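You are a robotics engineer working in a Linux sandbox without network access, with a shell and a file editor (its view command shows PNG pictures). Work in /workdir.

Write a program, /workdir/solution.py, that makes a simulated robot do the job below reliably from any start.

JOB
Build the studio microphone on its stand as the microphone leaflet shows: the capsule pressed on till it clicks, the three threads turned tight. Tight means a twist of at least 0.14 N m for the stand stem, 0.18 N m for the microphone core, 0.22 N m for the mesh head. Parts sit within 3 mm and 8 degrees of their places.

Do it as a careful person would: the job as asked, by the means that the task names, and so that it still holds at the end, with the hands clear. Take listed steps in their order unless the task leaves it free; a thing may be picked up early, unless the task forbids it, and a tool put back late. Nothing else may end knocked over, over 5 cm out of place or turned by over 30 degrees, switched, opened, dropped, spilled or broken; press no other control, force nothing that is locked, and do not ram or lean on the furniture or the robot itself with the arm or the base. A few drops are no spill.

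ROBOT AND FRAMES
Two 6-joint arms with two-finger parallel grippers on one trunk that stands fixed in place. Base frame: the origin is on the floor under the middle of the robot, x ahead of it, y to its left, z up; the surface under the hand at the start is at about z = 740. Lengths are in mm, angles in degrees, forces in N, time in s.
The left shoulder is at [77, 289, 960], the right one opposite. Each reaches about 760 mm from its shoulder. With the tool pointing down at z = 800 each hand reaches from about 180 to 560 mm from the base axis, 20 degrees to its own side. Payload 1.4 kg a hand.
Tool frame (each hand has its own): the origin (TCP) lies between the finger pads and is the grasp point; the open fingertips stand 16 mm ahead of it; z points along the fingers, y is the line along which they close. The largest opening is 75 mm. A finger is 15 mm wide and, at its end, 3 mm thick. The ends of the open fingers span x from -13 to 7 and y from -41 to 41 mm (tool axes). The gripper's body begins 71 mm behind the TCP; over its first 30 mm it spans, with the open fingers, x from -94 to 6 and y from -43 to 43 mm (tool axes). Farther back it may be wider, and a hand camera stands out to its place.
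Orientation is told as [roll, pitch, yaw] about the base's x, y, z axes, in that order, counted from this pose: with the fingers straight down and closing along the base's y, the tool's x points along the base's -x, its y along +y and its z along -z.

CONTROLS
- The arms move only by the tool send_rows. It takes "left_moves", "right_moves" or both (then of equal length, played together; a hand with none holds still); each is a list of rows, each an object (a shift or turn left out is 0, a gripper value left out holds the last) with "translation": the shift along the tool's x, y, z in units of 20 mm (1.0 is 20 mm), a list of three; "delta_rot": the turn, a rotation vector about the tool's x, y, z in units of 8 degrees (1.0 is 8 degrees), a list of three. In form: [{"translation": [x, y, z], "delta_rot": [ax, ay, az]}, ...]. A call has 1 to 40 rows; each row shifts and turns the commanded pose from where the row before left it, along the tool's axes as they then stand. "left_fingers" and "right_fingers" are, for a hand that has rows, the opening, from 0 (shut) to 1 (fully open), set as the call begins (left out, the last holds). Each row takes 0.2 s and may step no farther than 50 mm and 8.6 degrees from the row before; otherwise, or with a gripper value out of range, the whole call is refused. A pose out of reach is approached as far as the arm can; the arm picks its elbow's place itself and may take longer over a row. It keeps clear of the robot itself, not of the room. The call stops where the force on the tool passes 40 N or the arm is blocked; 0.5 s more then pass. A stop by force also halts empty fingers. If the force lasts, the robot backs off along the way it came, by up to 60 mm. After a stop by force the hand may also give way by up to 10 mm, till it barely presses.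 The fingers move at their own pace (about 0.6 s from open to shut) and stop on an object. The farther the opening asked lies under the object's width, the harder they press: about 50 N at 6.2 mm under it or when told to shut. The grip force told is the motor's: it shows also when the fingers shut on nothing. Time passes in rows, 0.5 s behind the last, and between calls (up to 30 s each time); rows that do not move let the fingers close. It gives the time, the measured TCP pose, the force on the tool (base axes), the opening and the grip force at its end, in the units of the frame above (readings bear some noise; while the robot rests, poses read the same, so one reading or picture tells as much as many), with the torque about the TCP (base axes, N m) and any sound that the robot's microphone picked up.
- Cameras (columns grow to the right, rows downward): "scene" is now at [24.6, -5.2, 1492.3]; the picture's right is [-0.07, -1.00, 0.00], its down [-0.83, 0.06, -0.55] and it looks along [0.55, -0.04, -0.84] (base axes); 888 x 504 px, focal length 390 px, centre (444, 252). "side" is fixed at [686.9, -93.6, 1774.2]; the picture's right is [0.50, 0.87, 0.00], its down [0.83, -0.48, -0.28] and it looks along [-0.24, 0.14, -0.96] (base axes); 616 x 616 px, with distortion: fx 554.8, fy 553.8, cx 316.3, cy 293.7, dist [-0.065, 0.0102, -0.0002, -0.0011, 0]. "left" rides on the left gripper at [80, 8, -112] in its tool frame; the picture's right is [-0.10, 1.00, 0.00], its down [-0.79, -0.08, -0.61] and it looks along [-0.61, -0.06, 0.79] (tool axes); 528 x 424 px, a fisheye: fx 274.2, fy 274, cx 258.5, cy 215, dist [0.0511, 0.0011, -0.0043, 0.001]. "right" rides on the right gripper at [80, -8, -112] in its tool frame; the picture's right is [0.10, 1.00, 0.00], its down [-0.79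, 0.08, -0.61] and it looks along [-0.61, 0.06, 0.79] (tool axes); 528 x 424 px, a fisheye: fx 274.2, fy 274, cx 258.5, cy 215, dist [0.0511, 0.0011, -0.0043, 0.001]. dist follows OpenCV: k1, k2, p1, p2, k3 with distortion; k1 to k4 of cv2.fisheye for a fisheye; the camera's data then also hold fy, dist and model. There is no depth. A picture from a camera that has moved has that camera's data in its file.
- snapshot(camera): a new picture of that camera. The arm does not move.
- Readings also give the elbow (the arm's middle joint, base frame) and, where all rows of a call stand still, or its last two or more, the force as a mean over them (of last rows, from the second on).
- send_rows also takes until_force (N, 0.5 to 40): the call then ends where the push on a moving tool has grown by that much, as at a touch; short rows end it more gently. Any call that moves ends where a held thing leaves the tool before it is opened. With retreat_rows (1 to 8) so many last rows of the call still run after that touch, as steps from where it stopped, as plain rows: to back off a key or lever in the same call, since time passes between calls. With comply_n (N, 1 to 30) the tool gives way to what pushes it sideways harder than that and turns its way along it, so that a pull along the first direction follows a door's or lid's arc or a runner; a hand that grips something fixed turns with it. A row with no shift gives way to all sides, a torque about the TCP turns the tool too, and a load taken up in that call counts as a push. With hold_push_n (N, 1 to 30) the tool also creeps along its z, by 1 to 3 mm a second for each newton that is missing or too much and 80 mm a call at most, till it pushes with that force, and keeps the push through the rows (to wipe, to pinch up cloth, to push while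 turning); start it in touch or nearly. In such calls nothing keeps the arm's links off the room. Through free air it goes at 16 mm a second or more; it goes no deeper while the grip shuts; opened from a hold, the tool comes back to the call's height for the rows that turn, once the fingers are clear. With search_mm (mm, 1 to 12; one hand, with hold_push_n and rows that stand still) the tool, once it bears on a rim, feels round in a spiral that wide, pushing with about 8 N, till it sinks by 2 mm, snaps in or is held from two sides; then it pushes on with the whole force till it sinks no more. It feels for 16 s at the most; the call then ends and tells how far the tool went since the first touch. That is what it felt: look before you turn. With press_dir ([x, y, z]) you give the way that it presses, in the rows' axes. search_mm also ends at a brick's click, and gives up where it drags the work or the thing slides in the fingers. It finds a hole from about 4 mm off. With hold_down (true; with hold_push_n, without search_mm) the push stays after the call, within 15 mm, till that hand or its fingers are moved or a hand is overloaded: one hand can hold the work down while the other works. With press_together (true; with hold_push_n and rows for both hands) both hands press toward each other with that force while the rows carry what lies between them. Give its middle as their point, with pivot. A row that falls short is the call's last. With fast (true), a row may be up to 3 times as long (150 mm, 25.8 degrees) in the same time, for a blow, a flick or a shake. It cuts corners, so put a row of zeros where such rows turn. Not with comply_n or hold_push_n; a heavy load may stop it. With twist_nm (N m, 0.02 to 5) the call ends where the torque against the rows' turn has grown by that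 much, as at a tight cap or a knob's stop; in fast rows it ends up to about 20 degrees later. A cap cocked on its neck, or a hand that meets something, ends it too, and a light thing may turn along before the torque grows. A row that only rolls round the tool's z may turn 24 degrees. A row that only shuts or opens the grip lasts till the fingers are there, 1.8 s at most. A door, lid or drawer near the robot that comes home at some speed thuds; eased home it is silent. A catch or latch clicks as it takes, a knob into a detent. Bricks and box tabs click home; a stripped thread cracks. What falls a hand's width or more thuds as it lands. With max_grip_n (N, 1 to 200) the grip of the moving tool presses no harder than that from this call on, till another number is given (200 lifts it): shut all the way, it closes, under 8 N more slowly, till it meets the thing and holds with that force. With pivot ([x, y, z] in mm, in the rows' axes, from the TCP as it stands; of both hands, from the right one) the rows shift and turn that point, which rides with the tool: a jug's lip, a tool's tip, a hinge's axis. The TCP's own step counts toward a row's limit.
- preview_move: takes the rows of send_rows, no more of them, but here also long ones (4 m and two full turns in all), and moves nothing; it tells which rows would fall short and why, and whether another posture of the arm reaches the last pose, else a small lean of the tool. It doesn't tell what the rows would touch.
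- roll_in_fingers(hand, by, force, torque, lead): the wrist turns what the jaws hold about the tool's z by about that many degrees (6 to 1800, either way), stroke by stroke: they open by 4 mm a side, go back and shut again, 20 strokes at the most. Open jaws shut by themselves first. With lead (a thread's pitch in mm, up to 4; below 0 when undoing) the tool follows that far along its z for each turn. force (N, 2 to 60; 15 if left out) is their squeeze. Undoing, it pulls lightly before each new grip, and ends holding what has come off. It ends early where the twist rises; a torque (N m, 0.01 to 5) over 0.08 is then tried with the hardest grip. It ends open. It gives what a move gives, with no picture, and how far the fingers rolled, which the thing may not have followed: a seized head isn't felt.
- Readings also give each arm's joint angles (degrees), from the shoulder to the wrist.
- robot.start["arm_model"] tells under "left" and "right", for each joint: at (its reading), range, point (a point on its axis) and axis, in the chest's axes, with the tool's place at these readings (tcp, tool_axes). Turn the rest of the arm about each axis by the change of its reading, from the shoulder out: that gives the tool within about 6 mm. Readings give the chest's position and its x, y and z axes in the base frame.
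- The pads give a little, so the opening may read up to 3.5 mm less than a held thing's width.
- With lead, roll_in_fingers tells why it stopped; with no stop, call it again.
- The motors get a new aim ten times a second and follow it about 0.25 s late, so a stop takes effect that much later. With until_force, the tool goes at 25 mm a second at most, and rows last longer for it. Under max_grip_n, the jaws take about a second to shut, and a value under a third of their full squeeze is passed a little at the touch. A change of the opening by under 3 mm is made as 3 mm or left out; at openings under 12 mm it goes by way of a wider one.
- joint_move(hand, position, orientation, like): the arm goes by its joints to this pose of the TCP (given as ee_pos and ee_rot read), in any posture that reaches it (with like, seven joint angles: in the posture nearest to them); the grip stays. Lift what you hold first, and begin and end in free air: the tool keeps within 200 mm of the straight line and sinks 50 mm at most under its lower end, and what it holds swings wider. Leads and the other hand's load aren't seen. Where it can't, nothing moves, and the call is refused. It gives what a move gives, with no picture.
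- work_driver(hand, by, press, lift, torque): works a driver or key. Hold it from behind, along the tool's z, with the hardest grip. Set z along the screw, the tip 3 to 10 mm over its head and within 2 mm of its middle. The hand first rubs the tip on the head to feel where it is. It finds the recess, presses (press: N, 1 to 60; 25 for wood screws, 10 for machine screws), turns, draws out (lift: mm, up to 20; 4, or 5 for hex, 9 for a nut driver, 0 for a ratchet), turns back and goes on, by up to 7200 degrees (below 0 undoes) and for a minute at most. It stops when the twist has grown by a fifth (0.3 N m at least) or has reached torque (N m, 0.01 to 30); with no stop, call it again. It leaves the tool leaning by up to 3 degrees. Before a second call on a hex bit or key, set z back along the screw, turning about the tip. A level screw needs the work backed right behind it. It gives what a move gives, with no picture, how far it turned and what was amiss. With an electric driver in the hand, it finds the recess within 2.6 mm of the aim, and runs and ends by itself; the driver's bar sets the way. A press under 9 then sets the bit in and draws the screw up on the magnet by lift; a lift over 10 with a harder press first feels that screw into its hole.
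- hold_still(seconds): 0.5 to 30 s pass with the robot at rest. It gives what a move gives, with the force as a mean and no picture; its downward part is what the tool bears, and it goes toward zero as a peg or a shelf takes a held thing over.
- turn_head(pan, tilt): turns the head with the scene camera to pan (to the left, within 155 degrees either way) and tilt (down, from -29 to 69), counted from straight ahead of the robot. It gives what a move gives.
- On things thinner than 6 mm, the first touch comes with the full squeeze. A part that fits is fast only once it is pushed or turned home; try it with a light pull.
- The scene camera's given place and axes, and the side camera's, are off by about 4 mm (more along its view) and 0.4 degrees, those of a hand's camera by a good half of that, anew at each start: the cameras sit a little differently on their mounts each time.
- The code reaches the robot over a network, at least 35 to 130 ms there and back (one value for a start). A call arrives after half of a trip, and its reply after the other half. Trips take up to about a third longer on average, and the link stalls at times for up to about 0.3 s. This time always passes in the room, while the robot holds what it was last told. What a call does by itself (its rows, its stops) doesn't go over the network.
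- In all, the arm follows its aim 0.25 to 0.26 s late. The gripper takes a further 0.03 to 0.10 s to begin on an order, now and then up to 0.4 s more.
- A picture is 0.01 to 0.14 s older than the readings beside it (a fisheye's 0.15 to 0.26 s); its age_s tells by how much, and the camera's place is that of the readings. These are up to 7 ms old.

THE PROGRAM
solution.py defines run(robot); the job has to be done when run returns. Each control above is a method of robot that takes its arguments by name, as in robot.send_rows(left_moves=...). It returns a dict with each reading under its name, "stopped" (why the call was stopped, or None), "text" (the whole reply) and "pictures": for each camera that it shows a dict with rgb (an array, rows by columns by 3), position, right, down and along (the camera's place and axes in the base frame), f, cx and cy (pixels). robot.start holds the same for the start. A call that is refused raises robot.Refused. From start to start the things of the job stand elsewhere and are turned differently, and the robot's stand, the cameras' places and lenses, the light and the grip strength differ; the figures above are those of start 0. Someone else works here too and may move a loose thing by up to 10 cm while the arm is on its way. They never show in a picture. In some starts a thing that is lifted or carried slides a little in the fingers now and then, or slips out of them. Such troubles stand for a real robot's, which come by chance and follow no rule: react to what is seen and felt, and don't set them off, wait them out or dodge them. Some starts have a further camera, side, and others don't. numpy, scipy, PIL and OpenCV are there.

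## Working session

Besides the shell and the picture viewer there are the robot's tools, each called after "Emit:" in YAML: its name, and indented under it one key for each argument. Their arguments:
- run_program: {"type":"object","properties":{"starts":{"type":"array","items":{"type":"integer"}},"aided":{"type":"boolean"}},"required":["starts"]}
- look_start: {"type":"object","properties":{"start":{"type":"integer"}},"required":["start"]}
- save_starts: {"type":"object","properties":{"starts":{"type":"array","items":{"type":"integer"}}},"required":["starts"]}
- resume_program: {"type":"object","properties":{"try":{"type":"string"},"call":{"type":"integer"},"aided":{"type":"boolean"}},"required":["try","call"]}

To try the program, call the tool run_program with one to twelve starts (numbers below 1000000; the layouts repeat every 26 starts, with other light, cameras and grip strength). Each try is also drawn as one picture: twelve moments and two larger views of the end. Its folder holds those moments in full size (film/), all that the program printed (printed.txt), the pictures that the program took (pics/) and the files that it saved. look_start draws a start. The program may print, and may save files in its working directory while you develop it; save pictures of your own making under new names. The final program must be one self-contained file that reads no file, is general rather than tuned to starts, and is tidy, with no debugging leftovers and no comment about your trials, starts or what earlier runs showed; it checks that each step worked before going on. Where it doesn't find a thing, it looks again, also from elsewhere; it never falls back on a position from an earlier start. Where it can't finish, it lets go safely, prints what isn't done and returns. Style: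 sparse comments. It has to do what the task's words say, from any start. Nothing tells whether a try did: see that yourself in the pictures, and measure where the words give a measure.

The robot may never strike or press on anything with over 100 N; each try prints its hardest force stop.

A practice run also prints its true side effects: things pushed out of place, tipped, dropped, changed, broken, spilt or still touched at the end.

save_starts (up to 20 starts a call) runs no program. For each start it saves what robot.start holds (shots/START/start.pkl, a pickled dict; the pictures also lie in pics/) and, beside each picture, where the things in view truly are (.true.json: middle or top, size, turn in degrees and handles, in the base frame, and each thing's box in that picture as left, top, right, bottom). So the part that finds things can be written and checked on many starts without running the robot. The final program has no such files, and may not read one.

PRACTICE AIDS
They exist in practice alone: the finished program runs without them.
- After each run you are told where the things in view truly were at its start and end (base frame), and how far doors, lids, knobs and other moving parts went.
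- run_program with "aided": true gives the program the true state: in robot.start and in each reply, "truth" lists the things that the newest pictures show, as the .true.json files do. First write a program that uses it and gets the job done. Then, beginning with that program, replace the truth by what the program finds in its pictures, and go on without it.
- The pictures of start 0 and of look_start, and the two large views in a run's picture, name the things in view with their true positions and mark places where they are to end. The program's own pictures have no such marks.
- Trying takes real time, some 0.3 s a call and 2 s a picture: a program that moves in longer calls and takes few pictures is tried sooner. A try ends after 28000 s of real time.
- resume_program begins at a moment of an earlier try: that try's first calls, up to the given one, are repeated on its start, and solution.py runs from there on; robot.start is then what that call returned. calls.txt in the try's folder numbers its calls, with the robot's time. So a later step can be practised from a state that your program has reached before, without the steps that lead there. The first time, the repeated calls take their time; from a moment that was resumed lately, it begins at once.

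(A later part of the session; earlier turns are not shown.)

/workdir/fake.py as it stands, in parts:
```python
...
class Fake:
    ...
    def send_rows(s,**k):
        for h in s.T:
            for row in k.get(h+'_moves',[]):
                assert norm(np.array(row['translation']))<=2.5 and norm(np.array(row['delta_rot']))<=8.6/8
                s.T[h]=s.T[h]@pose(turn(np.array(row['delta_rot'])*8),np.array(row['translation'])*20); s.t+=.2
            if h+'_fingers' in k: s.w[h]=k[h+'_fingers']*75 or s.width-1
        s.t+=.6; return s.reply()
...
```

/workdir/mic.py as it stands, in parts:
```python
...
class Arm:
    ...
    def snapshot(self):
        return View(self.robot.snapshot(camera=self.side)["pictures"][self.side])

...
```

```bash
cd /workdir; cat src/10_geometry.py src/20_camera.py
```

```text
"""Builds the studio microphone on its stand.

Lengths are in mm, angles in degrees, poses are 4x4 matrices in the base frame. Every round part
has its origin in the middle of its underside and z along its axis.
"""
import itertools
from collections import namedtuple
from contextlib import suppress
from copy import copy
from functools import cache, cached_property

import cv2
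import numpy as np
from scipy.ndimage import gaussian_filter
from scipy.sparse.csgraph import dijkstra
from scipy.spatial.transform import Rotation

X, Y, Z = np.eye(3)
TOOL_DOWN = np.diag([-1.0, 1.0, -1.0])


class Trouble(Exception):
    """A step did not work out."""


# ---------------------------------------------------------------- geometry

def norm(v):
    return np.linalg.norm(v, axis=-1)


def unit(v):
    return v / (norm(v)[..., None] + 1e-12)


def dot(a, b):
    return (a * b).sum(-1)


def angle_between(a, b):
    return np.degrees(np.arccos(np.clip(dot(a, b), -1, 1)))


def turn(vector):
    """Rotation matrices for rotation vectors in degrees."""
    v = np.radians(vector)
    return Rotation.from_rotvec(v.reshape(-1, 3)).as_matrix().reshape(v.shape + (3,))


def about(axis, angle):
    return turn(np.multiply.outer(angle, axis))


def turn_vector(R):
    return np.degrees(Rotation.from_matrix(R).as_rotvec())


def heading(angle):
    return about(Z, angle)[..., 0]


def bearing(v):
    return np.degrees(np.arctan2(v[..., 1], v[..., 0]))


def pose(R=np.eye(3), p=(0, 0, 0)):
    T = np.zeros(np.broadcast_shapes(np.shape(R)[:-2], np.shape(p)[:-1]) + (4, 4))
    T[..., :3, :3], T[..., :3, 3], T[..., 3, 3] = R, p, 1
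    return T


def shift(p):
    return pose(p=p)


def rotate(R, v):
    return (R[..., :3, :3] @ np.asarray(v, float)[..., None])[..., 0]


def inverse(T):
    R = np.swapaxes(T[..., :3, :3], -1, -2)
    return pose(R, -rotate(R, T[..., :3, 3]))


def carry(T, points):
    """Points (n, 3) under the poses T (..., 4, 4)."""
    return np.asarray(points) @ np.swapaxes(T[..., :3, :3], -1, -2) + T[..., None, :3, 3]


def nudge(T, step):
    """Shift by step[:3] and turn by step[3:] about the pose's own origin, in the outer axes."""
    return pose(turn(step[..., 3:]) @ T[..., :3, :3], T[..., :3, 3] + step[..., :3])


def step_between(A, B):
    R = B[..., :3, :3] @ np.swapaxes(A[..., :3, :3], -1, -2)
    return np.concatenate([B[..., :3, 3] - A[..., :3, 3], turn_vector(R)], -1)


def swing(point, axis, angle):
    """The motion that turns the world about a line."""
    return shift(point) @ pose(about(axis, angle)) @ shift(-np.asarray(point))


def axis_pose(origin, axis):
    """A pose with z along axis and y level."""
    z = unit(np.asarray(axis, float))
    y = unit(np.cross(z, np.where(np.abs(z[..., 2:]) > 0.9, X, Z)))
    return pose(np.stack([np.cross(y, z), y, z], -1), origin)


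def aim(yaw, pitch, roll=0.0):
    """Tool axes: fingers pitched from straight down toward the heading yaw, rolled about themselves."""
    return about(Z, yaw) @ about(Y, -np.asarray(pitch, float)) @ TOOL_DOWN @ about(Z, roll)


def straight(A, B, mm=10.0, degrees=4.0):
    """Poses from A (left out) to B along a line."""
    step = step_between(A, B)
    n = int(np.ceil(max(norm(step[:3]) / mm, norm(step[3:]) / degrees, 1e-6)))
    return nudge(A, np.outer(np.arange(1, n + 1) / n, step))


def grid(*values):
    return [g.ravel() for g in np.meshgrid(*values, indexing="ij")]


def cheapest(costs):
    return np.unravel_index(costs.argmin(), costs.shape)


def joined(pieces):
    return tuple(map(np.concatenate, zip(*pieces)))


def robust_fit(residuals, x, steps, prior, sigma, weight=1.0, rounds=3):
    """Gauss-Newton with outliers weighed down; residuals takes a batch of parameter vectors."""
    for _ in range(rounds):
        r = residuals(np.vstack([x, x + np.diag(steps)]))
        J, r = ((r[1:] - r[0]) / steps[:, None]).T, r[0]
        w = weight / (sigma * (1 + (r / (2 * sigma)) ** 2)) ** 2
        info = J.T @ (J * w[:, None]) + prior
        x = x - np.linalg.solve(info, J.T @ (w * r) + prior @ x)
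    return x, info


# ---------------------------------------------------------------- kinematics

class Chain:
    """One arm. Its six joints are counted from the pose with the upper arm upright and the tool down."""

    UPPER, FORE, WRIST, TOOL = 264.0, np.array([245.0, 0, 60]), 73.95, np.array([44.0, 0, 166.3])
    LIMITS = np.array([[-140, 140], [-88, 118], [-88, 85], [-178, -2], [-88, 88], [-118, 118]], float)

    def __init__(self, start, side):
        points = np.array(start["arm_model"][side]["point"]) + start["chest position"]
        self.root = np.r_[points[0, :2], points[1, 2]]
        self.neck = norm(points[1] - self.root)

    def links(self, q):
        """Shoulder, elbow, fourth joint, wrist centre, and the tool's pose."""
        base = about(Z, q[..., 0])
        upper, fore, wrist = (base @ about(Y, q[..., 1:k].sum(-1)) for k in (2, 3, 4))
        shoulder = self.root + self.neck * base[..., 0]
        elbow = shoulder + self.UPPER * upper[..., 2]
        fourth = elbow + fore @ self.FORE
        centre = fourth - self.WRIST * wrist[..., 2]
        R = wrist @ about(X, q[..., 4]) @ about(Z, q[..., 5]) @ TOOL_DOWN
        return shoulder, elbow, fourth, centre, pose(R, centre + R @ self.TOOL)

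    def tool(self, q):
        return self.links(q)[4]

    def motor(self, q):
        """The far end of the motor that stands out from the wrist centre."""
        return self.links(q)[3] + rotate(about(Z, q[..., 0]) @ about(Y, q[..., 1:4].sum(-1)), [72, 0, 3])

    def joints(self, T):
        """Joint angles for the poses T; not a number where the arm is too short."""
        R = T[..., :3, :3]
        w = T[..., :3, 3] - R @ self.TOOL - self.root
        yaw = bearing(w)
        M = about(Z, -yaw) @ R @ TOOL_DOWN
        pitch = np.arctan2(M[..., 0, 2], M[..., 2, 2])
        r = norm(w[..., :2]) - self.neck + self.WRIST * np.sin(pitch)
        h = w[..., 2] + self.WRIST * np.cos(pitch)
        d, a, b = np.hypot(r, h), self.UPPER, norm(self.FORE)
        with np.errstate(invalid="ignore"):
            upper = np.arctan2(r, h) - np.arccos((a * a + d * d - b * b) / (2 * a * d))
            bend = np.pi / 2 - np.arccos((a * a + b * b - d * d) / (2 * a * b))
        fore = bend + np.arctan2(self.FORE[2], self.FORE[0])
        return np.degrees(np.stack([np.radians(yaw), upper, fore, pitch - upper - fore,
                                    -np.arcsin(np.clip(M[..., 1, 2], -1, 1)),
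                                    np.arctan2(M[..., 1, 0], M[..., 1, 1])], -1))

    def room(self, q):
        """Degrees left to the nearest joint limit or to the stretched elbow."""
        room = np.minimum(q - self.LIMITS[:, 0], self.LIMITS[:, 1] - q).min(-1)
        return np.nan_to_num(np.minimum(room, (q[..., 2] + 68) / 2), nan=-90)

    def jacobian(self, q):
        """Tool motion (mm, degrees) per degree of each joint."""
        return step_between(self.tool(q), self.tool(q + 0.01 * np.eye(6))).T / 0.01

    def gravity(self, q):
        """Rough torques (N m) of the arm's weight on its joints."""
        shoulder, elbow, fourth, centre, T = self.links(q)
        hand = T[..., :3, 3] + rotate(T, [-30, 0, -110])
        out = heading(q[..., 0])
        side = np.cross(Z, out)
        on_fourth = 9 * (hand - fourth)
        on_elbow = 9 * (hand - elbow) + 10 * (fourth - elbow)
        on_shoulder = on_elbow + 30 * (elbow - shoulder)
        roll = -9 * dot(hand - centre, side) * np.cos(np.radians(q[..., 1:4].sum(-1)))
        return np.stack([dot(on_shoulder, out), dot(on_elbow, out), dot(on_fourth, out), roll], -1) / 1000


# ---------------------------------------------------------------- cameras

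def sample(image, uv):
    flat = np.asarray(uv, np.float32).reshape(-1, 2)
    n = len(flat)
    rows = np.resize(flat, (max(1, -(-n // 1024)) * 1024, 2)).reshape(-1, 1024, 2)
    out = cv2.remap(image, rows, None, cv2.INTER_LINEAR, borderMode=cv2.BORDER_REPLICATE)
    return out.reshape((-1,) + image.shape[2:])[:n].reshape(uv.shape[:-1] + image.shape[2:])


class View:
    """A picture with its lens and the pose T of its camera (x right, y down, z along)."""

    def __init__(self, picture):
        self.rgb = picture["rgb"].astype(np.float32)
        axes = np.array([picture["right"], picture["down"], picture["along"]]).T
        self.T = pose(Rotation.from_matrix(axes).as_matrix(), picture["position"])
        self.focal = np.array([picture["f"], picture.get("fy", picture["f"])])
        self.centre = np.array([picture["cx"], picture["cy"]]) - 0.5
        self.fisheye = list(picture["dist"]) if picture.get("model") == "fisheye" else None
        self.log = np.log(cv2.GaussianBlur(self.rgb, (0, 0), 0.8) + 6)
        self.green = self.log[..., 1] - self.log[..., 0]
        self.bright = self.log.mean(-1)
        self.covered = np.zeros(self.green.shape, np.uint8)
        self.range, self.screens, self.white = 520 if self.fisheye else 1300, [], None

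    @cached_property
    def edges(self):
        """How sharply an edge stands out at each pixel, as a vector at twice the angle of its slope."""
        image = cv2.GaussianBlur(np.log(self.rgb + 25), (0, 0), 0.9)
        gy, gx = np.gradient(image - 0.65 * image.mean(-1, keepdims=True), axis=(0, 1))
        xx, yy, xy = dot(gx, gx), dot(gy, gy), dot(gx, gy)
        around = cv2.GaussianBlur(xx + yy, (0, 0), 3.5) + 2.5 * np.median(xx + yy)
        return np.dstack([xx - yy, 2 * xy]) / (around + 0.3 * (xx + yy))[..., None]

    @property
    def eye(self):
        return self.T[:3, 3]

    def _stretch(self, angle):
        k, a = self.fisheye, angle * angle
        return 1 + a * (k[0] + a * (k[1] + a * (k[2] + a * k[3])))

    def lens(self, q):
        """Pixels of points given in the camera's axes."""
        if self.fisheye is None:
            return q[..., :2] / np.maximum(q[..., 2:], 1e-3) * self.focal + self.centre
        r = np.hypot(q[..., 0], q[..., 1]) + 1e-9
        angle = np.arctan2(r, q[..., 2])
        return q[..., :2] * (angle * self._stretch(angle) / r)[..., None] * self.focal + self.centre

    def pixels(self, points):
        return self.lens((points - self.eye) @ self.T[:3, :3])

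    def rays(self, uv):
        xy = (uv - self.centre) / self.focal
        angle = r = norm(xy) + 1e-9
        if self.fisheye is None:
            angle = np.arctan(r)
        else:
            for _ in range(6):
                angle = r / self._stretch(angle)
        return np.concatenate([xy * (np.sin(angle) / r)[..., None], np.cos(angle)[..., None]], -1) @ self.T[:3, :3].T

    def ground(self, uv, z):
        d = self.rays(uv)
        return self.eye + d * ((z - self.eye[2]) / np.minimum(d[..., 2], -1e-3))[..., None]

    def pixel_grid(self):
        h, w = self.green.shape
        return np.stack(np.meshgrid(np.arange(w, dtype=float), np.arange(h, dtype=float)), -1)

    def inside(self, uv, border=5):
        h, w = self.green.shape
        ok = (uv >= border).all(-1) & (uv[..., 0] < w - border) & (uv[..., 1] < h - border)
        ok &= sample(self.covered, uv) == 0
        return ok if self.fisheye is None else ok & (norm(uv - self.centre) < 305)

    def shade(self, mask, points, grow):
        """Marks in mask what a convex thing with these points covers."""
        points = points[dot(unit(points - self.eye), self.T[:3, 2]) > 0.2]
        if len(points) > 2:
            hull = cv2.convexHull(np.round(self.pixels(points)).astype(np.int32))
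            cv2.fillConvexPoly(mask, hull, 255)
            cv2.polylines(mask, [hull], True, 255, 2 * grow + 1)

    def across(self, points, tangents, outward):
        """Pixels of edge points, with the picture's directions along and across each edge."""
        uv = self.pixels(points)
        along = unit(self.pixels(points + 0.1 * tangents) - uv)
        normal = along[:, ::-1] * [1, -1]
        return uv, along, normal * np.where(dot(normal, self.pixels(points + 0.1 * outward) - uv) < 0, -1, 1)[:, None]

    @staticmethod
    def profiles(image, uv, along, normal, offsets):
        line = uv[:, None] + offsets[:, None] * normal[:, None]
        return sum(sample(image, line + k * along[:, None]) for k in (-1.5, 0, 1.5)) / 3

    def find_steps(self, image, floor, points, tangents, outward, reach):
        """Where image falls outward by most, from above floor, near each edge point."""
        uv, along, normal = self.across(points, tangents, outward)
        offsets = np.arange(-reach - 2, reach + 2.1, 0.5)
        level = self.profiles(image, uv, along, normal, offsets)
        fall = (level[:, :-8] - level[:, 8:]) * (level[:, :-8] > floor)
        uv = uv + offsets[4:-4][fall.argmax(1), None] * normal
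        colour = self.profiles(self.rgb, uv, along, normal, np.arange(-3, 3.1, 0.25))
        first, last = colour[:, :3].mean(1)[:, None], colour[:, -3:].mean(1)[:, None]
        share = dot(colour - first, last - first) / (dot(last - first, last - first) + 1e-6)
        uv = uv + normal * np.clip(0.25 * (0.5 - np.clip(share, -0.2, 1.2))[:, 3:-3].sum(1), -2, 2)[:, None]
        return uv, normal, (fall.max(1) > 0.1) & self.inside(uv)

    def locate(self, outline, image, floor, covariance):
        """Refines the camera's pose on known edges, and with eight unknowns also the place of the loose ones.

        Gives the step, its covariance, which edge points were matched and which are loose.
        """
        start, prior, step = self.T, np.linalg.inv(covariance), np.zeros(len(covariance))

        def project(points, loose, steps):
            slide = steps[..., 6:] @ np.eye(3)[:len(step) - 6]
            points = points + loose[:, None] * slide[..., None, :]
            return self.lens(carry(inverse(nudge(start, steps[..., :6])), points))

        points, _, _, loose = outline()
        seen = self.inside(self.pixels(points))
        if seen.sum() < 12:
            return step, covariance, np.zeros(len(points), bool), loose
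        moved = project(points[seen], loose[seen], np.linalg.cholesky(covariance).T)
        doubt = np.percentile(np.sqrt(((moved - self.pixels(points[seen])) ** 2).sum((0, 2))), 70)
        for reach in [r for r in (32, 22, 14) if r < 3 * doubt] + [8, 5, 3, 3]:
            points, tangents, outward, loose = outline()
            slid = points + np.outer(loose, step[6:] @ np.eye(3)[:len(step) - 6])
            uv, normal, ok = self.find_steps(image, floor, slid, tangents, outward, reach)

            def misses(steps):
                return dot(project(points, loose, steps) - uv, normal)

            step, info = robust_fit(misses, step, np.full(len(step), 0.01), prior, max(0.3, reach / 5 - 0.3), 0.3 * ok)
            self.T = nudge(start, step[:6])
        return step, np.linalg.inv(info), ok & (np.abs(misses(step)) < 0.8), loose


# ---------------------------------------------------------------- the work board

TABLE_Z, BOARD_Z = 740.0, 752.0
BOARD_HALF = np.array([135.0, 310.0])
# In the board's frame: the middle of the stand's base and of the shield's holder.
STAND, HOLDER = np.array([10.0, 0, 0]), np.array([70.0, -240, 0])
STAND_RADIUS, STAND_HEIGHT = 72.0, 14.0


def relief(xy):
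    """The nearest step in the ground, at the board's rim or the stand's: how far beyond it these spots of the
    board's frame are, the way down it, and the levels above and below."""
    rim, out = np.abs(xy) - BOARD_HALF, xy - STAND[:2]
    stand = np.abs(norm(out) - STAND_RADIUS) < np.abs(rim.max(-1))
    way = np.where(stand[..., None], unit(out), np.eye(2)[rim.argmax(-1)] * np.sign(xy))
    return (np.where(stand, norm(out) - STAND_RADIUS, rim.max(-1)), way @ [X, Y], stand * STAND_HEIGHT,
            ~stand * (TABLE_Z - BOARD_Z))


def level(xy):
    on_board = (np.abs(xy[..., 0]) < BOARD_HALF[0]) & (np.abs(xy[..., 1]) < BOARD_HALF[1])
    on_stand = (xy[..., 0] - STAND[0]) ** 2 + (xy[..., 1] - STAND[1]) ** 2 < STAND_RADIUS ** 2
    return on_stand * STAND_HEIGHT + ~on_board * (TABLE_Z - BOARD_Z)


def polyline(corners, spacing):
    """Points along a chain of corners, and the piece of line that each stands for."""
    pieces = []
    for a, b in zip(corners, corners[1:]):
        n = max(1, round(norm(b - a) / spacing))
        pieces.append((a + np.outer((np.arange(n) + 0.5) / n, b - a), np.tile((b - a) / n, (n, 1))))
    return joined(pieces)


def rectangle(half, spacing):
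    signs = np.array([[1, 1, 0], [-1, 1, 0], [-1, -1, 0], [1, -1, 0], [1, 1, 0]])
    points, tangents = polyline(signs * np.r_[half, 0], spacing)
    return points, tangents, np.cross(tangents, Z)


def green_outline(board, base, eye):
    """The edges of the board's green top: its rim and, where its place is known, the stand base's outline."""
    points, tangents, outward = rectangle(BOARD_HALF, 8)
    edges = [(carry(board, points), rotate(board, tangents), rotate(board, outward), np.zeros(len(points), bool))]
    if base is not None:
        out = heading(np.arange(0, 360, 4.0))
        facing = dot(out, eye - base - 72 * out)
        for side, (r, z, fillet) in ((facing > 15, (67.5, 5.3, 5.3)), (facing < -15, (68.5, 10, 4.4))):
            n = out[side]
            centres = base + r * n + z * Z
            bulge = unit((eye - centres)[:, 2:] * n - dot(eye - centres, n)[:, None] * Z)
            edges.append((centres + fillet * bulge, np.cross(Z, n), -bulge, np.ones(len(n), bool)))
    return joined(edges)


def board_colour(view, board):
    """The board's log colour in this picture, or None where too little of it shows."""
    x, y = grid(np.arange(-125, 126, 8.0), np.arange(-300, 301, 8.0))
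    uv = view.pixels(carry(board, np.c_[x, y, 0 * x]))
    colours = sample(view.log, uv[view.inside(uv)])
    green = colours[:, 1] - colours[:, 0]
    if len(green) < 30 or np.percentile(green, 90) < 0.1:
        return None
    colours = colours[green > np.percentile(green, 90) - 0.08]
    return np.median(colours - colours.mean(1)[:, None], 0) + np.percentile(colours.mean(1), 65)


def locate_on_board(view, board, base, covariance):
    colour = board_colour(view, board)
    floor = np.inf if colour is None else colour[1] - colour[0] - 0.16
    return view.locate(lambda: green_outline(board, base, view.eye), view.green, floor, covariance)


def find_board(view):
    """The pose of the middle of the board's top in the head camera's picture, or None."""
    place = view.ground(view.pixel_grid(), BOARD_Z)
    near = (np.abs(place[..., 0] - 500) < 350) & (np.abs(place[..., 1]) < 650)
    green = cv2.medianBlur(view.green, 5)
    mask = near & (green > np.percentile(green[near], 95) - 0.13)
    count, labels, stats, _ = cv2.connectedComponentsWithStats(
        cv2.morphologyEx(mask.astype(np.uint8), cv2.MORPH_OPEN, np.ones((3, 3))))
    if count < 2:
        return None
    top = place[labels == 1 + stats[1:, cv2.CC_STAT_AREA].argmax()]
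    middle, size, yaw = cv2.minAreaRect(top[:, :2].astype(np.float32))
    if np.abs(np.sort(size) - 2 * BOARD_HALF).max() > 45:
        return None
    yaw = (yaw + (90 if size[0] > size[1] else 0) + 90) % 180 - 90
    board = pose(about(Z, yaw), [*middle, BOARD_Z])
    told = view.T
    if locate_on_board(view, board, None, np.diag([8, 8, 5, 0.4, 0.4, 1.0]) ** 2)[2].sum() < 90:
        return None
    seen = told @ inverse(view.T) @ board
    flat = pose(about(Z, bearing(seen[:3, 0])), [*seen[:2, 3], BOARD_Z])
    view.T = flat @ inverse(board) @ view.T
    return flat
```

```bash
cd /workdir; cat lg.py; python3 lg.py 43 10 440 520 | cut -c1-220; sed -n 468,480p runs/043_start10/calls.txt | cut -c1-250
```

```text
import sys,re,glob
# condensed log view: lg.py run start [from [to]]
f=glob.glob(f'runs/{int(sys.argv[1]):03d}_start{sys.argv[2]}/log.txt')[0]
lo=int(sys.argv[3]) if len(sys.argv)>3 else 0; hi=int(sys.argv[4]) if len(sys.argv)>4 else 10**9
out=[]
for l in open(f):
    w=l.split()
    if not w or not w[0].isdigit(): print(l.rstrip()[:200]); continue
    if not lo<=int(w[0])<=hi: continue
    l=' '.join([w[0],w[1]]+w[3:]).replace('[ ','[').replace('microphone ','').replace('stand ','').replace('rubber ','')
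    if len(sys.argv)<=3:
        if w[3] in('fit','lowered','confirm','took','lower') and 'False' not in l: continue
        if w[3]=='survey' and len(w)==4: continue
        if w[3]=='stroke': print('|',w[5],w[7][0],w[9],end=' '); continue
    print(l[:260])
443 1007 fit capsule prior [-0.1 -3.4 24.5] tilt [-0.2 0.3] -> [-0. -3.5 26.5] tilt [2.1 1.2] e 1.06 c -1.08 anch [-0.7 0.5 -0.4] [-0. 0.2 -0.4] TRUE [-1. -3. 26.1] y28 t0
448 1017 fit capsule prior [0.2 0.5 12.6] tilt [-0.2 0. ] -> [0. 0.6 12.3] tilt [-0. 0.2] e 0.85 c -1.12 anch [-0.7 1.2 0. ] [-0.5 -0.3 0.4] TRUE [0. 1. 11.2] y28 t3
452 1034 felt capsule 1 [-1.3 -1.1 -6. ] w 23.9
452 1034 lower from [-1.2 -1.1 2.5] tilt [0.6 -0.1]
454 1037 lowered [-0.8 -0.4 1.7] tilt [-0.1 -0.1] effort [0.3 0.1 -1.9 -0. 0. -0. ]
456 1037 fit capsule prior [-0.8 -0.4 3.2] tilt [-0.3 -0.1] -> [0.1 0.5 2.6] tilt [-0.3 -0.1] e 0.77 c -1.29 anch [-0.3 0.8 0.2] [-0.1 0.3 -0.7] TRUE [-1. 0. 2.2] y28 t3
459 1045 reach right capsule lean 20 [7.2 0. 22.3] 25.0
471 1082 !! snap None
475 1088 !! None stopped in row 4 (right hand): the force on the tool passed its limit at 40 N (the readings are from after the stop); the commanded pose is now the measured one
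475 1088 TROUBLE the left hand was stopped: stopped in row 4 (right hand): the force on the tool passed its limit at 40 N (the readings are from after the stop); the commanded pose is now the measured one < run follow tr
475 1088 PRINT Trouble with the capsule: the left hand was stopped: stopped in row 4 (right hand): the force on the tool passed its limit at 40 N (the readings are from after the stop); the commanded pose is now the meas
475 1088 withdraw
480 1100 LEAD at park right [-3. -1.7 -10.6 18.2 -6.5 2.8]
488 1114 fit capsule prior [0. 0. 0.] tilt [0. 0.] -> [0. -0. 0.8] tilt [0.5 -0.3] e 0.88 c -0.67 anch [-0.8 -0.4 -1. ] [-0.2 0. -0.2] TRUE [0. 0. 0.2] y28 t0
488 1114 DONE capsule TRUE [0. 0. 0.2] y28 t0 real 1315
493 1127 survey
495 1136 confirm mesh head True err [2.8 0.2 0.2] 2deg TRUE [637. -296. 775.] y79 t0
495 1136 plan mesh head right lean 30 w 45 [10. 0. 21.2] cost 0.1 spin 320 None
498 1145 confirm mesh head True err [2.9 0.2 0.1] 1deg TRUE [637. -296. 775.] y79 t0
504 1163 took mesh head w 44.3 lean 29.9 [7. 0. 17.5] F 21.6
509 1176 fit mesh head prior [2.4 3. 50.3] tilt [-0.9 -0.2] -> [10.1 6.6 33.9] tilt [-12.3 -5.3] e 0.97 c 0.10 anch [-0.5 -0. -0.4] [-0. 0.2 -0.6] TRUE [11. 7. 33.5] y139 t14
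515 1190 fit mesh head prior [12.3 7.2 27.4] tilt [-4.9 -1.7] -> [11. 6.3 27.7] tilt [4.3 2.4] e 1.02 c 0.28 anch [-0.7 1.2 0. ] [-0.4 -0.1 -0.2] TRUE [11. 7. 27.5] y138 t4
468 1069.2 s send_rows
469 1071.4 s send_rows
470 1076.6 s send_rows
471 1081.8 s send_rows
472 1083.1 s send_rows
473 1084.3 s send_rows
474 1086.7 s send_rows
475 1088.4 s send_rows
476 1090.6 s send_rows
477 1093.8 s send_rows
478 1095.7 s send_rows
479 1096.6 s joint_move
480 1100.5 s send_rows
```

```bash
cd /workdir; cat t46.py t50.py; cat data.py | head -60; cat dev.py
```

```text
from data import *
import sys
P={p.name:p for p in make_parts()}
def dview(w):
    v=View(w['raw']); v.T=w['T']; return v
def overlay(v,part,T,c,mm,size=420,others=()):
    im,px=crop(v,c,mm,size)
    for p,TT,col in [(part,T,(0,255,255))]+[(P[k],t,(255,255,0)) for k,t in others]:
        pts,_=p.outline(carry(inverse(TT),[v.eye])[0],mm/70)
        pts=pts[~hidden(pts,carry(inverse(TT),[v.eye])[0],p.solids(pose()))]
        for u in px(carry(TT,pts)): cv2.circle(im,tuple(np.round(u*4).astype(int)),2,col,-1,cv2.LINE_AA,2)
    return im
if __name__=='__main__':
    ims=[]
    for s,calls in ((0,(778,820)),(13,(768,819))):
        D=pickle.load(open('runs/038_start%d/dump.pkl'%s,'rb'))
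        for d in D:
            if d['call'] in calls:
                T=d['found']; part=P[d['name']]
                for w in d['views']:
                    v=dview(w); ims.append(overlay(v,part,T,part.middle(T),260)); ims.append(overlay(v,part,T,T[:3,3]+[0,0,5],70,others=[('stand base',d['base'])]))
    sheet(ims,'pics/a.png',4)
from t46 import *
import glob,multiprocessing as mp
names=list(P)
def load(d):
    vs=[]
    for w in d['views']:
        v=View(w['raw']); v.T=w['T']; v.white=w['white']; v.covered=(np.unpackbits(w['covered'])[:v.green.size].reshape(v.green.shape)*255).astype(np.uint8)
        weigh_looks(v,d['board'],[]); vs.append(v)
    return vs
def one(f):
    out=[]
    for d in pickle.load(open(f,'rb')):
        if d['held'] or len(d['views'])<2: continue
        vs=load(d); i=names.index(d['name'])
        for k in (i,i+1):
            if k>=len(names): continue
            part=P[names[k]]; below=[s for n,T in d['stack'].items() if n!=part.name for s in P[n].solids(d['base']@P[n].seat)]
            far=combinations([0],[0],np.arange(-1,part.over+3),TILTS,TILTS,[0])
            fd=fit_free(vs,part,d['base']@part.seat,X,below,np.array([.7,.7,3,2,2,0]),far)
            out.append((part.name,k==i,fd.edges,fd.colour,(inverse(d['base']@part.seat)@fd.pose)[2,3]))
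    return out
if __name__=='__main__':
    with mp.Pool(2) as Q: R=sum(Q.map(one,sorted(glob.glob('runs/043_start*/dump.pkl'))),[])
    for n in names[1:]:
        for pres in (True,False):
            print(n[-7:],pres,' '.join('%.2f/%.1f/%.0f'%r[2:] for r in R if r[0]==n and r[1]==pres))
from dev import *
import glob
def load():
    out=[]
    for f in sorted(glob.glob('/workdir/runs/01[23]_start*/log.pkl')):
        d=pickle.load(open(f,'rb')); d['s']=int(f.split('start')[1].split('/')[0]); out.append(d)
    return out
def view(l):
    v=View(l['pic']); v.T=l['T'].copy(); return v
def crop(v,c,mm,size=300,draw=None):
    """virtual pinhole looking at c, up = world z"""
    z=unit(c-v.eye); x=unit(np.cross(z,Z)); y=np.cross(z,x)
    g=(np.arange(size)-size/2+.5)*mm/size
    P=c+g[None,:,None]*x+g[:,None,None]*y
    uv=v.pixels(P).astype(np.float32)
    im=cv2.remap(v.rgb,uv,None,cv2.INTER_CUBIC).clip(0,255)
    im=(255*(im/255)**.8)[...,::-1].astype(np.uint8).copy()
    def px(p):
        d=p-v.eye; p=v.eye+d*(norm(c-v.eye)/dot(d,z))[...,None]
        return np.stack([dot(p-c,x),dot(p-c,y)],-1)*size/mm+size/2-.5
    return im,px
def sheet(ims,out,cols):
    ims=list(ims)
    while len(ims)%cols: ims.append(np.zeros_like(ims[0]))
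    cv2.imwrite(out,np.vstack([np.hstack(ims[i:i+cols]) for i in range(0,len(ims),cols)]))
import sys,pickle,time
sys.path.insert(0,'/workdir')
from mic import *
np.set_printoptions(precision=1,suppress=True,linewidth=200)
def truth(r):
    t=r.get('truth') or []
    if isinstance(t,dict): t=t['things']
    return {x['name']:x for x in t}
NAMES={'stand base':'microphone stand base','stand stem':'stand stem','rubber damper':'rubber damper','microphone core':'microphone core','sleeve':'microphone sleeve','trim ring':'trim ring','capsule':'microphone capsule','mesh head':'mesh head','pop shield':'pop shield'}
def truth_pose(part,t,sign=1,board=None):
    ax=about(Z,t['yaw']+90*sign)@about(Y,t['tilt'])@Z
    if board is not None and 5<t['tilt']<55:
        d=np.array(t['centre'][:2])-board[:2,3]; k=(BOARD_HALF-np.abs(d)).argmin()
        ax=np.sin(np.radians(t['tilt']))*np.eye(3)[k]*np.sign(d[k])+np.cos(np.radians(t['tilt']))*Z
    return part.around(np.array(t['centre'],float),ax)
def terr(part,T,t,off=0):
    """middle error, axis error (sign of heading unknown for lying parts)"""
    d=part.middle(T)-np.array(t['centre'])-off; a=T[:3,2]
    if t['tilt']<55: e=abs(angle_between(a*(np.sign(a[2]) if part.either_way else 1),Z)-t['tilt'])
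    else:
        C=[about(Z,t['yaw']+90*s)@about(Y,t['tilt'])@Z for s in(1,-1)]
        e=min(angle_between(a*sg,c) for c in C for sg in((1,-1) if part.either_way else (1,)))
    return d,e
```

```bash
cd /workdir; cat > solution.py <<'E'
import numpy as np
def show(r):
    print({k:(np.round(v,1).tolist() if k!='right_moment' else v) for k,v in r.items() if k.startswith('right_') or k=='time'}, r.get('stopped'))
def run(robot):
    show(robot.start)
    show(robot.hold_still(seconds=0.6))
    for c in ('right','scene'): robot.snapshot(camera=c)
    for k in range(3):
        r=robot.send_rows(left_moves=[{"translation":[0,0,-0.1]}]*5); show(r)
    print(r['text'])
E
```

```text
(no output)
```

Emit:
resume_program:
  try: "043_start10"
  call: 474
  aided: true

```text
start 10: the program ran to its end; ended at 1093 s after 6 calls; force stops 1, the hardest at 40 N; side effects: none; picture: runs/044_start10/film.png
truly, at the start (base frame, mm): rubber damper middle [395.0, 61.0, 757.0], turned -161.0 degrees; microphone sleeve middle [466.0, 83.0, 776.0], turned -153.0 degrees; trim ring middle [419.0, -200.0, 756.0], turned 91.0 degrees; pop shield middle [592.0, -360.0, 852.0], turned -90.0 degrees; stand stem middle [616.0, 61.0, 764.0], turned -77.0 degrees; microphone core middle [383.0, -14.0, 770.0], turned 118.0 degrees; microphone capsule middle [521.0, -270.0, 762.0], turned 12.0 degrees; mesh head middle [637.0, -296.0, 775.0], turned 79.0 degrees; folded orange t-shirt middle [513.0, -560.0, 771.0], turned -89.0 degrees; yellow block middle [565.0, 608.0, 752.0], turned -86.0 degrees; folded orange t-shirt middle [523.0, -556.0, 750.0], turned -91.0 degrees
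truly, at the end (base frame, mm): rubber damper middle [530.0, -120.0, 821.0], turned -146.0 degrees; microphone sleeve middle [529.0, -119.0, 868.0], turned -172.0 degrees; trim ring middle [530.0, -120.0, 897.0], turned 99.0 degrees; pop shield middle [593.0, -360.0, 852.0], turned -90.0 degrees; stand stem middle [529.0, -120.0, 805.0], turned -179.0 degrees; microphone core middle [529.0, -120.0, 872.0], turned -157.0 degrees; microphone capsule middle [529.0, -120.0, 919.0], turned 28.0 degrees; mesh head middle [637.0, -296.0, 775.0], turned 79.0 degrees; microphone stand base middle [529.0, -120.0, 768.0], turned -91.0 degrees; microphone work board middle [520.0, -120.0, 754.0], turned -90.0 degrees; yellow block middle [565.0, 608.0, 752.0], turned -86.0 degrees
th': 38.4, 'right_gripper_force': 0.0, 'right_joint angles': [19.2, 52.2, 0.0, 25.3, 72.7, 75.0, -43.3], 'right_elbow': [275.9, -224.8, 1122.1]} None
{'time': 1088.3, 'right_ee_pos': [571.3, -107.1, 981.6], 'right_ee_rot': [-9.3, -29.1, 68.5], 'right_wrist_force': [8.3, 2.7, 3.3], 'right_mean force': [-18.6, -5.0, -12.6], 'right_moment': [-0.05, -0.02, -0.04], 'right_gripper_width': 38.4, 'right_gripper_force': 0.1, 'right_joint angles': [19.2, 53.4, 0.0, 28.2, 71.5, 75.1, -43.2], 'right_elbow': [278.9, -224.1, 1117.2]} stopped (right hand): the force on the tool passed its limit at 40 N (the readings are from after the stop); the commanded pose is now the measured one
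{'time': 1090.2, 'right_ee_pos': [566.2, -108.6, 974.4], 'right_ee_rot': [-7.7, -27.8, 67.7], 'right_wrist_force': [7.4, 2.6, 2.3], 'right_moment': [0.02, 0.01, 0.0], 'right_gripper_width': 38.4, 'right_gripper_force': 0.1, 'right_joint angles': [19.2, 53.8, 0.0, 28.7, 72.7, 75.1, -43.2], 'right_elbow': [280.0, -222.8, 1115.9]} None
{'time': 1091.8, 'right_ee_pos': [566.1, -108.6, 974.4], 'right_ee_rot': [-7.7, -27.8, 67.7], 'right_wrist_force': [7.8, 2.6, 1.9], 'right_moment': [0.01, 0.01, 0.0], 'right_gripper_width': 38.4, 'right_gripper_force': 0.0, 'right_joint angles': [19.2, 53.7, 0.0, 28.7, 72.7, 75.1, -43.2], 'right_elbow': [280.0, -222.8, 1115.9]} None
{'time': 1093.4, 'right_ee_pos': [566.0, -108.6, 974.4], 'right_ee_rot': [-7.7, -27.8, 67.7], 'right_wrist_force': [6.4, 2.1, 2.1], 'right_moment': [-0.01, -0.03, 0.01], 'right_gripper_width': 38.4, 'right_gripper_force': 0.1, 'right_joint angles': [19.2, 53.7, 0.0, 28.7, 72.7, 75.1, -43.2], 'right_elbow': [280.0, -222.8, 1115.9]} None
time: 1093.4
left_ee_pos: [281.3, 449.8, 1028.7]
left_ee_rot: [-0.3, -0.1, -0.4]
left_wrist_force: [2.5, 1.6, 0.6]
left_moment: [-0.04, 0.04, 0.01]
left_gripper_width: 69.9
left_gripper_force: 0.2
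left_joint angles: [-29.6, 8.1, 0.0, 84.8, 87.2, 89.7, -30.0]
left_elbow: [110.1, 327.9, 1221.0]
right_ee_pos: [566.0, -108.6, 974.4]
right_ee_rot: [-7.7, -27.8, 67.7]
right_wrist_force: [6.4, 2.1, 2.1]
right_moment: [-0.01, -0.03, 0.01]
right_gripper_width: 38.4
right_gripper_force: 0.1
right_joint angles: [19.2, 53.7, 0.0, 28.7, 72.7, 75.1, -43.2]
right_elbow: [280.0, -222.8, 1115.9]
left joints allow a turn about the tool's z of: [90.0, -160.0]
chest position: [-0.1, 0.0, 960.0]
chest axes: [[1.0, 0.0, 0.0], [0.0, 1.0, 0.0], [0.0, 0.0, 1.0]]
head pan, tilt: [-0.1, 58.0]
stops so far: 1, the hardest at 40 N
```

```bash
cd /workdir; head -c 900 runs/044_start10/printed.txt; ls runs/044_start10/pics | tail -5; cat solution.py | head -5
```

```text
{'time': 1086.7, 'right_ee_pos': [572.5, -107.0, 1007.0], 'right_ee_rot': [-11.9, -31.0, 69.8], 'right_wrist_force': [-10.9, -2.1, -7.6], 'right_mean force': [-8.9, -1.8, -6.5], 'right_moment': [0.41, -1.21, -0.01], 'right_gripper_width': 38.4, 'right_gripper_force': 0.0, 'right_joint angles': [19.2, 52.2, 0.0, 25.3, 72.7, 75.0, -43.3], 'right_elbow': [275.9, -224.8, 1122.1]} None
{'time': 1088.3, 'right_ee_pos': [571.3, -107.1, 981.6], 'right_ee_rot': [-9.3, -29.1, 68.5], 'right_wrist_force': [8.3, 2.7, 3.3], 'right_mean force': [-18.6, -5.0, -12.6], 'right_moment': [-0.05, -0.02, -0.04], 'right_gripper_width': 38.4, 'right_gripper_force': 0.1, 'right_joint angles': [19.2, 53.4, 0.0, 28.2, 71.5, 75.1, -43.2], 'right_elbow': [278.9, -224.1, 1117.2]} stopped (right hand): the force on the tool passed its limit at 40 N (the readings are from after the stop); the commanded pose is now the m531_right.json
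531_right.png
532_scene.json
532_scene.png
import numpy as np
def show(r):
    print({k:(np.round(v,1).tolist() if k!='right_moment' else v) for k,v in r.items() if k.startswith('right_') or k=='time'}, r.get('stopped'))
def run(robot):
    show(robot.start)
```

```bash
cd /workdir; python3 lg.py 43 21 400 600 | cut -c1-200 | head -50; echo; python3 lg.py 43 3 480 640 | cut -c1-200 | head -50; cat fake.py
```

```text
401 902 stroke right 10.0 1090.0 True M 0.38 w 35.2
408 915 stroke right 5.0 1095.0 True M 0.40 w 35.0
414 925 fit core prior [0. 0. 0.] tilt [0. 0.] -> [0.1 0. 1. ] tilt [0.1 -0.9] e 0.73 c -0.06 anch [0.3 0.6 0.5] [-0. -0.2 0.2] TRUE [0. 0. 0.] y-174 t0
414 925 DONE core TRUE [0. 0. 0.] y-174 t0 real 1147
419 938 survey
421 948 confirm sleeve True err [1.3 0.6 0.3] 1deg TRUE [529. 215. 776.] y-176 t0
421 948 plan sleeve left lean 55 w 44 [21.3 0. 23.5] cost 0.0 spin 345 None
424 956 confirm sleeve True err [1.5 0.5 0.1] 0deg TRUE [529. 215. 776.] y-176 t0
428 967 took sleeve w 42.8 lean 55.2 [22.6 -0. 23.5] F 16.3
434 978 fit sleeve prior [-0.8 1.8 88.2] tilt [0.4 -0.6] -> [-1. 2.1 91.6] tilt [-4.4 4.6] e 0.99 c -0.73 anch [-0.3 -0.3 0. ] [-0.4 0.2 -0.4] TRUE [0. 0. 88.5] y159 t0
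440 994 fit sleeve prior [0.1 0.2 66.7] tilt [-0.1 0. ] -> [0. -0.8 66.5] tilt [-0.1 -0.3] e 0.91 c -1.02 anch [-0.1 0.1 -0.4] [-0.1 0.2 0.2] TRUE [1. -2. 63.5] y159 t6
444 1010 felt sleeve 1 [0.5 0.8 -6.4] w 42.8
444 1010 lower from [0.5 0.7 57.6] tilt [0.2 -0.2]
462 1060 lowered [-1.7 0.5 1.8] tilt [0.5 0.1] effort [1.2 -1.1 -5.8 0. -0.1 0. ]
464 1060 fit sleeve prior [-1.3 2.1 3.6] tilt [0.2 0.2] -> [0.3 -0.1 0.5] tilt [2.1 -2.3] e 1.05 c -0.69 anch [0.2 0.4 1.4] [-0.2 0.1 -0.2] TRUE [1. -1. -0.5] y154 t0
470 1071 fit sleeve prior [0. 0. 0.] tilt [0. 0.] -> [0.3 0.1 -0.4] tilt [1.2 -0.7] e 1.16 c -0.55 anch [-0. 0. -0.2] [-0.1 0.1 0. ] TRUE [0. 0. -0.5] y154 t0
470 1071 DONE sleeve TRUE [0. 0. -0.5] y154 t0 real 1337
475 1084 survey
477 1093 confirm trim ring True err [-1.3 1. 0.5] 0deg TRUE [415. -270. 756.] y116 t0
477 1093 plan trim ring right lean 50 w 46 [8.5 0. 17.3] cost 1.9 spin 5 None
480 1099 confirm trim ring True err [-2. 1.1 0.5] 0deg TRUE [415. -270. 756.] y116 t0
485 1114 took trim ring w 43.5 lean 49.7 [7.9 -0. 17.5] F 16.5
491 1128 fit trim ring prior [-0.7 1.2 43.6] tilt [-0.3 0.3] -> [0.6 1.6 44.1] tilt [1.1 1. ] e 1.17 c 1.05 anch [-0.5 0.8 -0.2] [0.4 0.2 -0.2] TRUE [1. 2. 43.] y130 t1
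495 1135 fit trim ring prior [1.7 -2.3 19.2] tilt [-0. 0.3] -> [1.5 -2.7 19.2] tilt [0.2 0.4] e 1.07 c 0.98 anch [0.1 -0.2 0.2] [0. -0.1 0.2] TRUE [2. -2. 18.] y129 t1
499 1152 felt trim ring 1 [-1.2 -2.2 -5.4] w 43.5
499 1152 lower from [-1.2 -2.2 10.6] tilt [0.5 0.4]
503 1158 lowered [-0.7 -0.7 0.7] tilt [0.1 0.1] effort [1.1 0.5 -2.5 0. -0. 0. ]
505 1158 fit trim ring prior [-1.2 0. 1. ] tilt [-0. 0.1] -> [-0.5 0.2 0.7] tilt [-0.8 -0.5] e 1.07 c 0.90 anch [-0.2 0.4 0. ] [-0.2 -0.1 0.2] TRUE [0. 0. 0.] y129 t1
511 1167 fit trim ring prior [0. 0. 0.] tilt [0. 0.] -> [-0.4 0.3 0.1] tilt [0.7 0. ] e 1.05 c 0.12 anch [-0.2 0.1 -0.2] [-0. 0.1 -0.4] TRUE [0. 0. 0.] y129 t0
511 1167 DONE trim ring TRUE [0. 0. 0.] y129 t0 real 1437
516 1180 survey
518 1189 confirm capsule True err [0.3 -0.4 0.6] 1deg TRUE [679. -259. 752.] y93 t90
518 1189 TROUBLE no grip on the capsule leads to its place < plan_move fetch put_on fit build run
518 1189 PRINT Trouble with the capsule: no grip on the capsule leads to its place.
518 1189 withdraw
525 1211 confirm capsule True err [-0.4 -0.3 0.6] 2deg TRUE [679. -259. 752.] y93 t90
525 1211 plan capsule right lean -45 w 25 [-10.8 0. 18.8] cost 0.2 spin 5 (array([403.5, -19.5, 752. ]), array([0., 0., 1.]))
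528 1223 confirm capsule False err [-0.4 -0.3 0.6] 2deg TRUE [679. -259. 752.] y93 t90
531 1233 survey
533 1240 confirm capsule True err [-0.3 0. 0.6] 1deg TRUE [679. -259. 752.] y93 t90
533 1240 TROUBLE no grip on the capsule leads to its place < plan_move fetch put_on fit build run
533 1240 PRINT Trouble with the capsule: no grip on the capsule leads to its place.
533 1240 withdraw
540 1263 confirm capsule True err [-0.8 -0. 0.6] 2deg TRUE [679. -259. 752.] y93 t90
540 1263 plan capsule right lean -45 w 25 [-10.8 0. 18.8] cost 0.2 spin 5 (array([403.5, -19.5, 752. ]), array([0., 0., 1.]))
542 1274 confirm capsule False err [-0.8 -0. 0.6] 2deg TRUE [679. -259. 752.] y93 t90
545 1284 survey
547 1291 confirm capsule True err [-0.3 -0.1 0.5] 0deg TRUE [679. -259. 752.] y93 t90
547 1291 TROUBLE no grip on the capsule leads to its place < plan_move fetch put_on fit build run
547 1291 PRINT Trouble with the capsule: no grip on the capsule leads to its place.

483 1096 took capsule w 23.8 lean 50.1 [11. 0. 18.5] F 26.0
489 1107 fit capsule prior [-2.8 -2.4 25.2] tilt [0.4 0.1] -> [-1. -3.9 25.7] tilt [0.5 -0.1] e 1.02 c -0.92 anch [-0.7 -1. -0.2] [-0.2 0. -0.4] TRUE [-1. -3. 25.1] y-109 t1
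495 1120 fit capsule prior [-0.7 0.9 12.1] tilt [0.1 -0.1] -> [-1.4 1.1 12.2] tilt [0.8 -0.6] e 0.97 c -0.92 anch [-0.6 -0.8 -0.2] [-0.4 0.1 -0.4] TRUE [-1. 1. 11.2] y-109 t0
499 1137 felt capsule 1 [-1.2 0.3 -6. ] w 23.8
499 1137 lower from [-1.1 0.3 2.5] tilt [0.5 -0.1]
501 1141 lowered [-0.1 -0. 1.9] tilt [0.1 0.1] effort [0.5 -0.1 -2. -0. -0. 0. ]
503 1141 fit capsule prior [-0. 0.1 2.4] tilt [-0.1 0.1] -> [-0.2 -0. 2.4] tilt [-0.6 0.4] e 0.97 c -1.04 anch [-0.3 -0.3 -0.4] [-0.4 0.2 -0.2] TRUE [1. 0. 2.2] y-109 t1
506 1149 reach left capsule lean 30 [7.3 0. 20.5] 25.0
516 1179 !! snap None
522 1188 fit capsule prior [0. 0. 0.] tilt [0. 0.] -> [-0. 0.1 0.9] tilt [-0.1 -0.5] e 0.90 c -1.12 anch [-0.3 -0.8 0.2] [-0.4 -0.1 -0.4] TRUE [0. 0. 0.2] y-110 t0
522 1188 TROUBLE the capsule is not on the < inspect press fit build run
522 1188 PRINT Trouble with the capsule: the capsule is not on the stand.
522 1188 withdraw
527 1204 LEAD at park right [-0. -0.1 -1.5 -0.1 -0.3 -0.4]
531 1207 survey capsule:None
532 1207 survey capsule:None
556 1258 seek capsule err [57.3 -240.4 -153.7] 95deg
558 1276 confirm capsule True err [58.7 -242.8 -152.8] 102deg TRUE [530. 30. 919.] y-110 t0
558 1276 plan capsule right lean -55 w 25 [-15.7 0. 19. ] cost 0.6 spin 0 (array([420.6, 139.9, 764.5]), array([-0.7, -0.7, 0. ]))
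561 1289 confirm capsule False err [58.5 -242.6 -152.8] 102deg TRUE [530. 30. 919.] y-110 t0
564 1296 survey capsule:None
588 1341 seek capsule None
589 1341 survey capsule:None
613 1400 seek capsule None
614 1400 survey capsule:None
638 1462 seek capsule None
639 1462 survey capsule:None
"""Planning-only dry run with perfect kinematics and stubbed vision."""
from dev import *
import mic,json,glob,traceback,multiprocessing as mp,os
def layout_truth(s):
    tr={}
    for f in glob.glob('/workdir/shots/%d/pics/*.true.json'%s): tr.update({t['name']:t for t in json.load(open(f))['things']})
    return tr
class Refused(Exception): pass
class Fake:
    Refused=Refused
    def __init__(s,n):
        s.start=pickle.load(open('/workdir/shots/%d/start.pkl'%n,'rb')); s.T={}; s.w={'left':75,'right':75}; s.t=0; s.width=0; s.calls=0
        for h in s.w: s.T[h]=pose(Rotation.from_euler("xyz",s.start[h+"_ee_rot"],degrees=True).as_matrix()@TOOL_DOWN,s.start[h+'_ee_pos'])
    def reply(s):
        r={'stopped':None,'heard':'snap','time':s.t}; s.calls+=1
        for h,T in s.T.items(): r[h+'_ee_pos']=T[:3,3]; r[h+'_ee_rot']=Rotation.from_matrix(T[:3,:3]@TOOL_DOWN).as_euler('xyz',degrees=True); r[h+'_gripper_width']=s.w[h]
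        return r
    def joint_move(s,hand,position,orientation): s.T[hand]=pose(TOOL_DOWN,position); s.t+=1; return s.reply()
    def send_rows(s,**k):
        for h in s.T:
            for row in k.get(h+'_moves',[]):
                assert norm(np.array(row['translation']))<=2.5 and norm(np.array(row['delta_rot']))<=8.6/8
                s.T[h]=s.T[h]@pose(turn(np.array(row['delta_rot'])*8),np.array(row['translation'])*20); s.t+=.2
            if h+'_fingers' in k: s.w[h]=k[h+'_fingers']*75 or s.width-1
        s.t+=.6; return s.reply()
mic.FRICTION=np.zeros(6)+1e-9
class Dry(Assembly):
    def begin(s):
        for a in s.arms: a.go_home()
        s.layout=L=Layout(s.board)
        for p in L.parts[:-1]: p.pose=p.rest(s.poses[p.name](p)[None],s.board)[0]; p.doubt=1
        L.confirm=lambda p,v:setattr(p,'doubt',0) or True; L.note=lambda v:None; L.base.doubt=.5
        s.sweep(2)
    def survey(s):
        for a in s.arms: s.park(a)
        for p in s.layout.loose():
            if p.pose is None: raise RuntimeError('lost '+p.name)
    def look(s,a): return None
    def watch(s,*a): return None,None
    def gauge(s,arm): return arm.held_pose
    def face(s,arm,*a,**k):
        ok=Assembly.face(s,arm,*a,**k)
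        if not ok: s.txt+=' NOFACE'
        return ok
    def inspect(s,arm,part):
        s.attend(arm,part,part.height/2); part.pose=s.layout.seat(part); return 0,0
    def stroke(s,arm,part,way,pace):
        arm.effort=lambda:np.r_[0,0,0,0,0,-.5*(part.turned>1085)]
        if part.turned==0: s.txt+=' S%.0f'%(len(way)*2.5)
        return Assembly.stroke(s,arm,part,way,pace)
    def pick(s,part,m):
        s.txt+=' %s%.0f/%.0f'%(m.arm.side[0],m.grip.lean,m.grip.width)+('a%.0f'%angle_between(m.askew[:3,2],m.grip.H[:3,2]))*bool(abs(m.askew[1,2])>.01)+('' if m.target is None else '>%s'%'LU'[int(m.target[2,2]>.9)])
        w=m.arm.way_out; m.arm.fingers(m.grip.width+13); n=len(w(tool_for(m.start,m.spin,m.askew),45,s.obstacles(m.arm))); s.txt+='W%d'%n*(n<17)
        return Assembly.pick(s,part,m)
    def fit(s,part,f):
        s.txt+='\n   '+part.name.split()[-1]+':'; t=time.process_time()
        try: Assembly.fit(s,part,f)
        except Trouble as e:
            s.txt+=' FAILED'; part.pose=s.layout.seat(part); part.fitted=True
        s.txt+=' (%.0fs)'%(time.process_time()-t)
    def withdraw(s):
        if sys.exc_info()[0]: s.txt+=' [%s @%s]'%(sys.exc_info()[1],'<'.join(f.name for f in traceback.extract_tb(sys.exc_info()[2])[::-1][:4]))
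        Assembly.withdraw(s)
_sq=Arm.squeeze
def sq(a,f,w): a.robot.width=w; _sq(a,f,w)
Arm.squeeze=sq
Arm.lean=lambda a,q,f,t=0:np.zeros(6)
mic.print=lambda *a:None
mic.anchor=lambda *a:np.zeros(3)
def make(n,jit=0):
    rng=np.random.default_rng(n); tr=layout_truth(n%26); J=Dry(Fake(n%26)); J.txt=''
    J.board=shift(np.round(np.array(tr['pop shield']['centre'])+[-72,240,0],-1)*[1,1,0]+[0,0,752])
    J.poses={k:(lambda p,k=k,sg=rng.choice([1,-1]):truth_pose(p,tr[NAMES[k]],sg,J.board)) for k in NAMES}
    for a in J.arms: a.model.x[:9]=rng.normal(size=9)*a.model.SPREAD[:9]*.8
    return J
def one(a):
    n,only=a; J=make(n)
    try:
        if only:
            J.begin(); steps=J.screw,J.seat_down,J.screw,J.seat_down,J.seat_down,J.press,J.screw,J.seat_down
            for p,f in zip(J.layout.parts,steps):
                if p.name.split()[-1] in only: J.survey(); J.fit(p,f)
                else: p.pose=J.layout.seat(p); p.fitted=True
        else: J.build([])
        J.withdraw()
    except Trouble as e: J.txt+=' END[%s]'%e
    except Exception: J.txt+=traceback.format_exc()[-500:]
    return '== %d base %s t%.0f'%(n,J.layout.base.pose[:2,3],J.robot.t)+J.txt.replace('\n   ',' | ')
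if __name__=='__main__':
    with mp.Pool(2) as P:
        for r in P.imap(one,[(n,sys.argv[2:]) for n in eval(sys.argv[1])]): print(r,flush=True)
```

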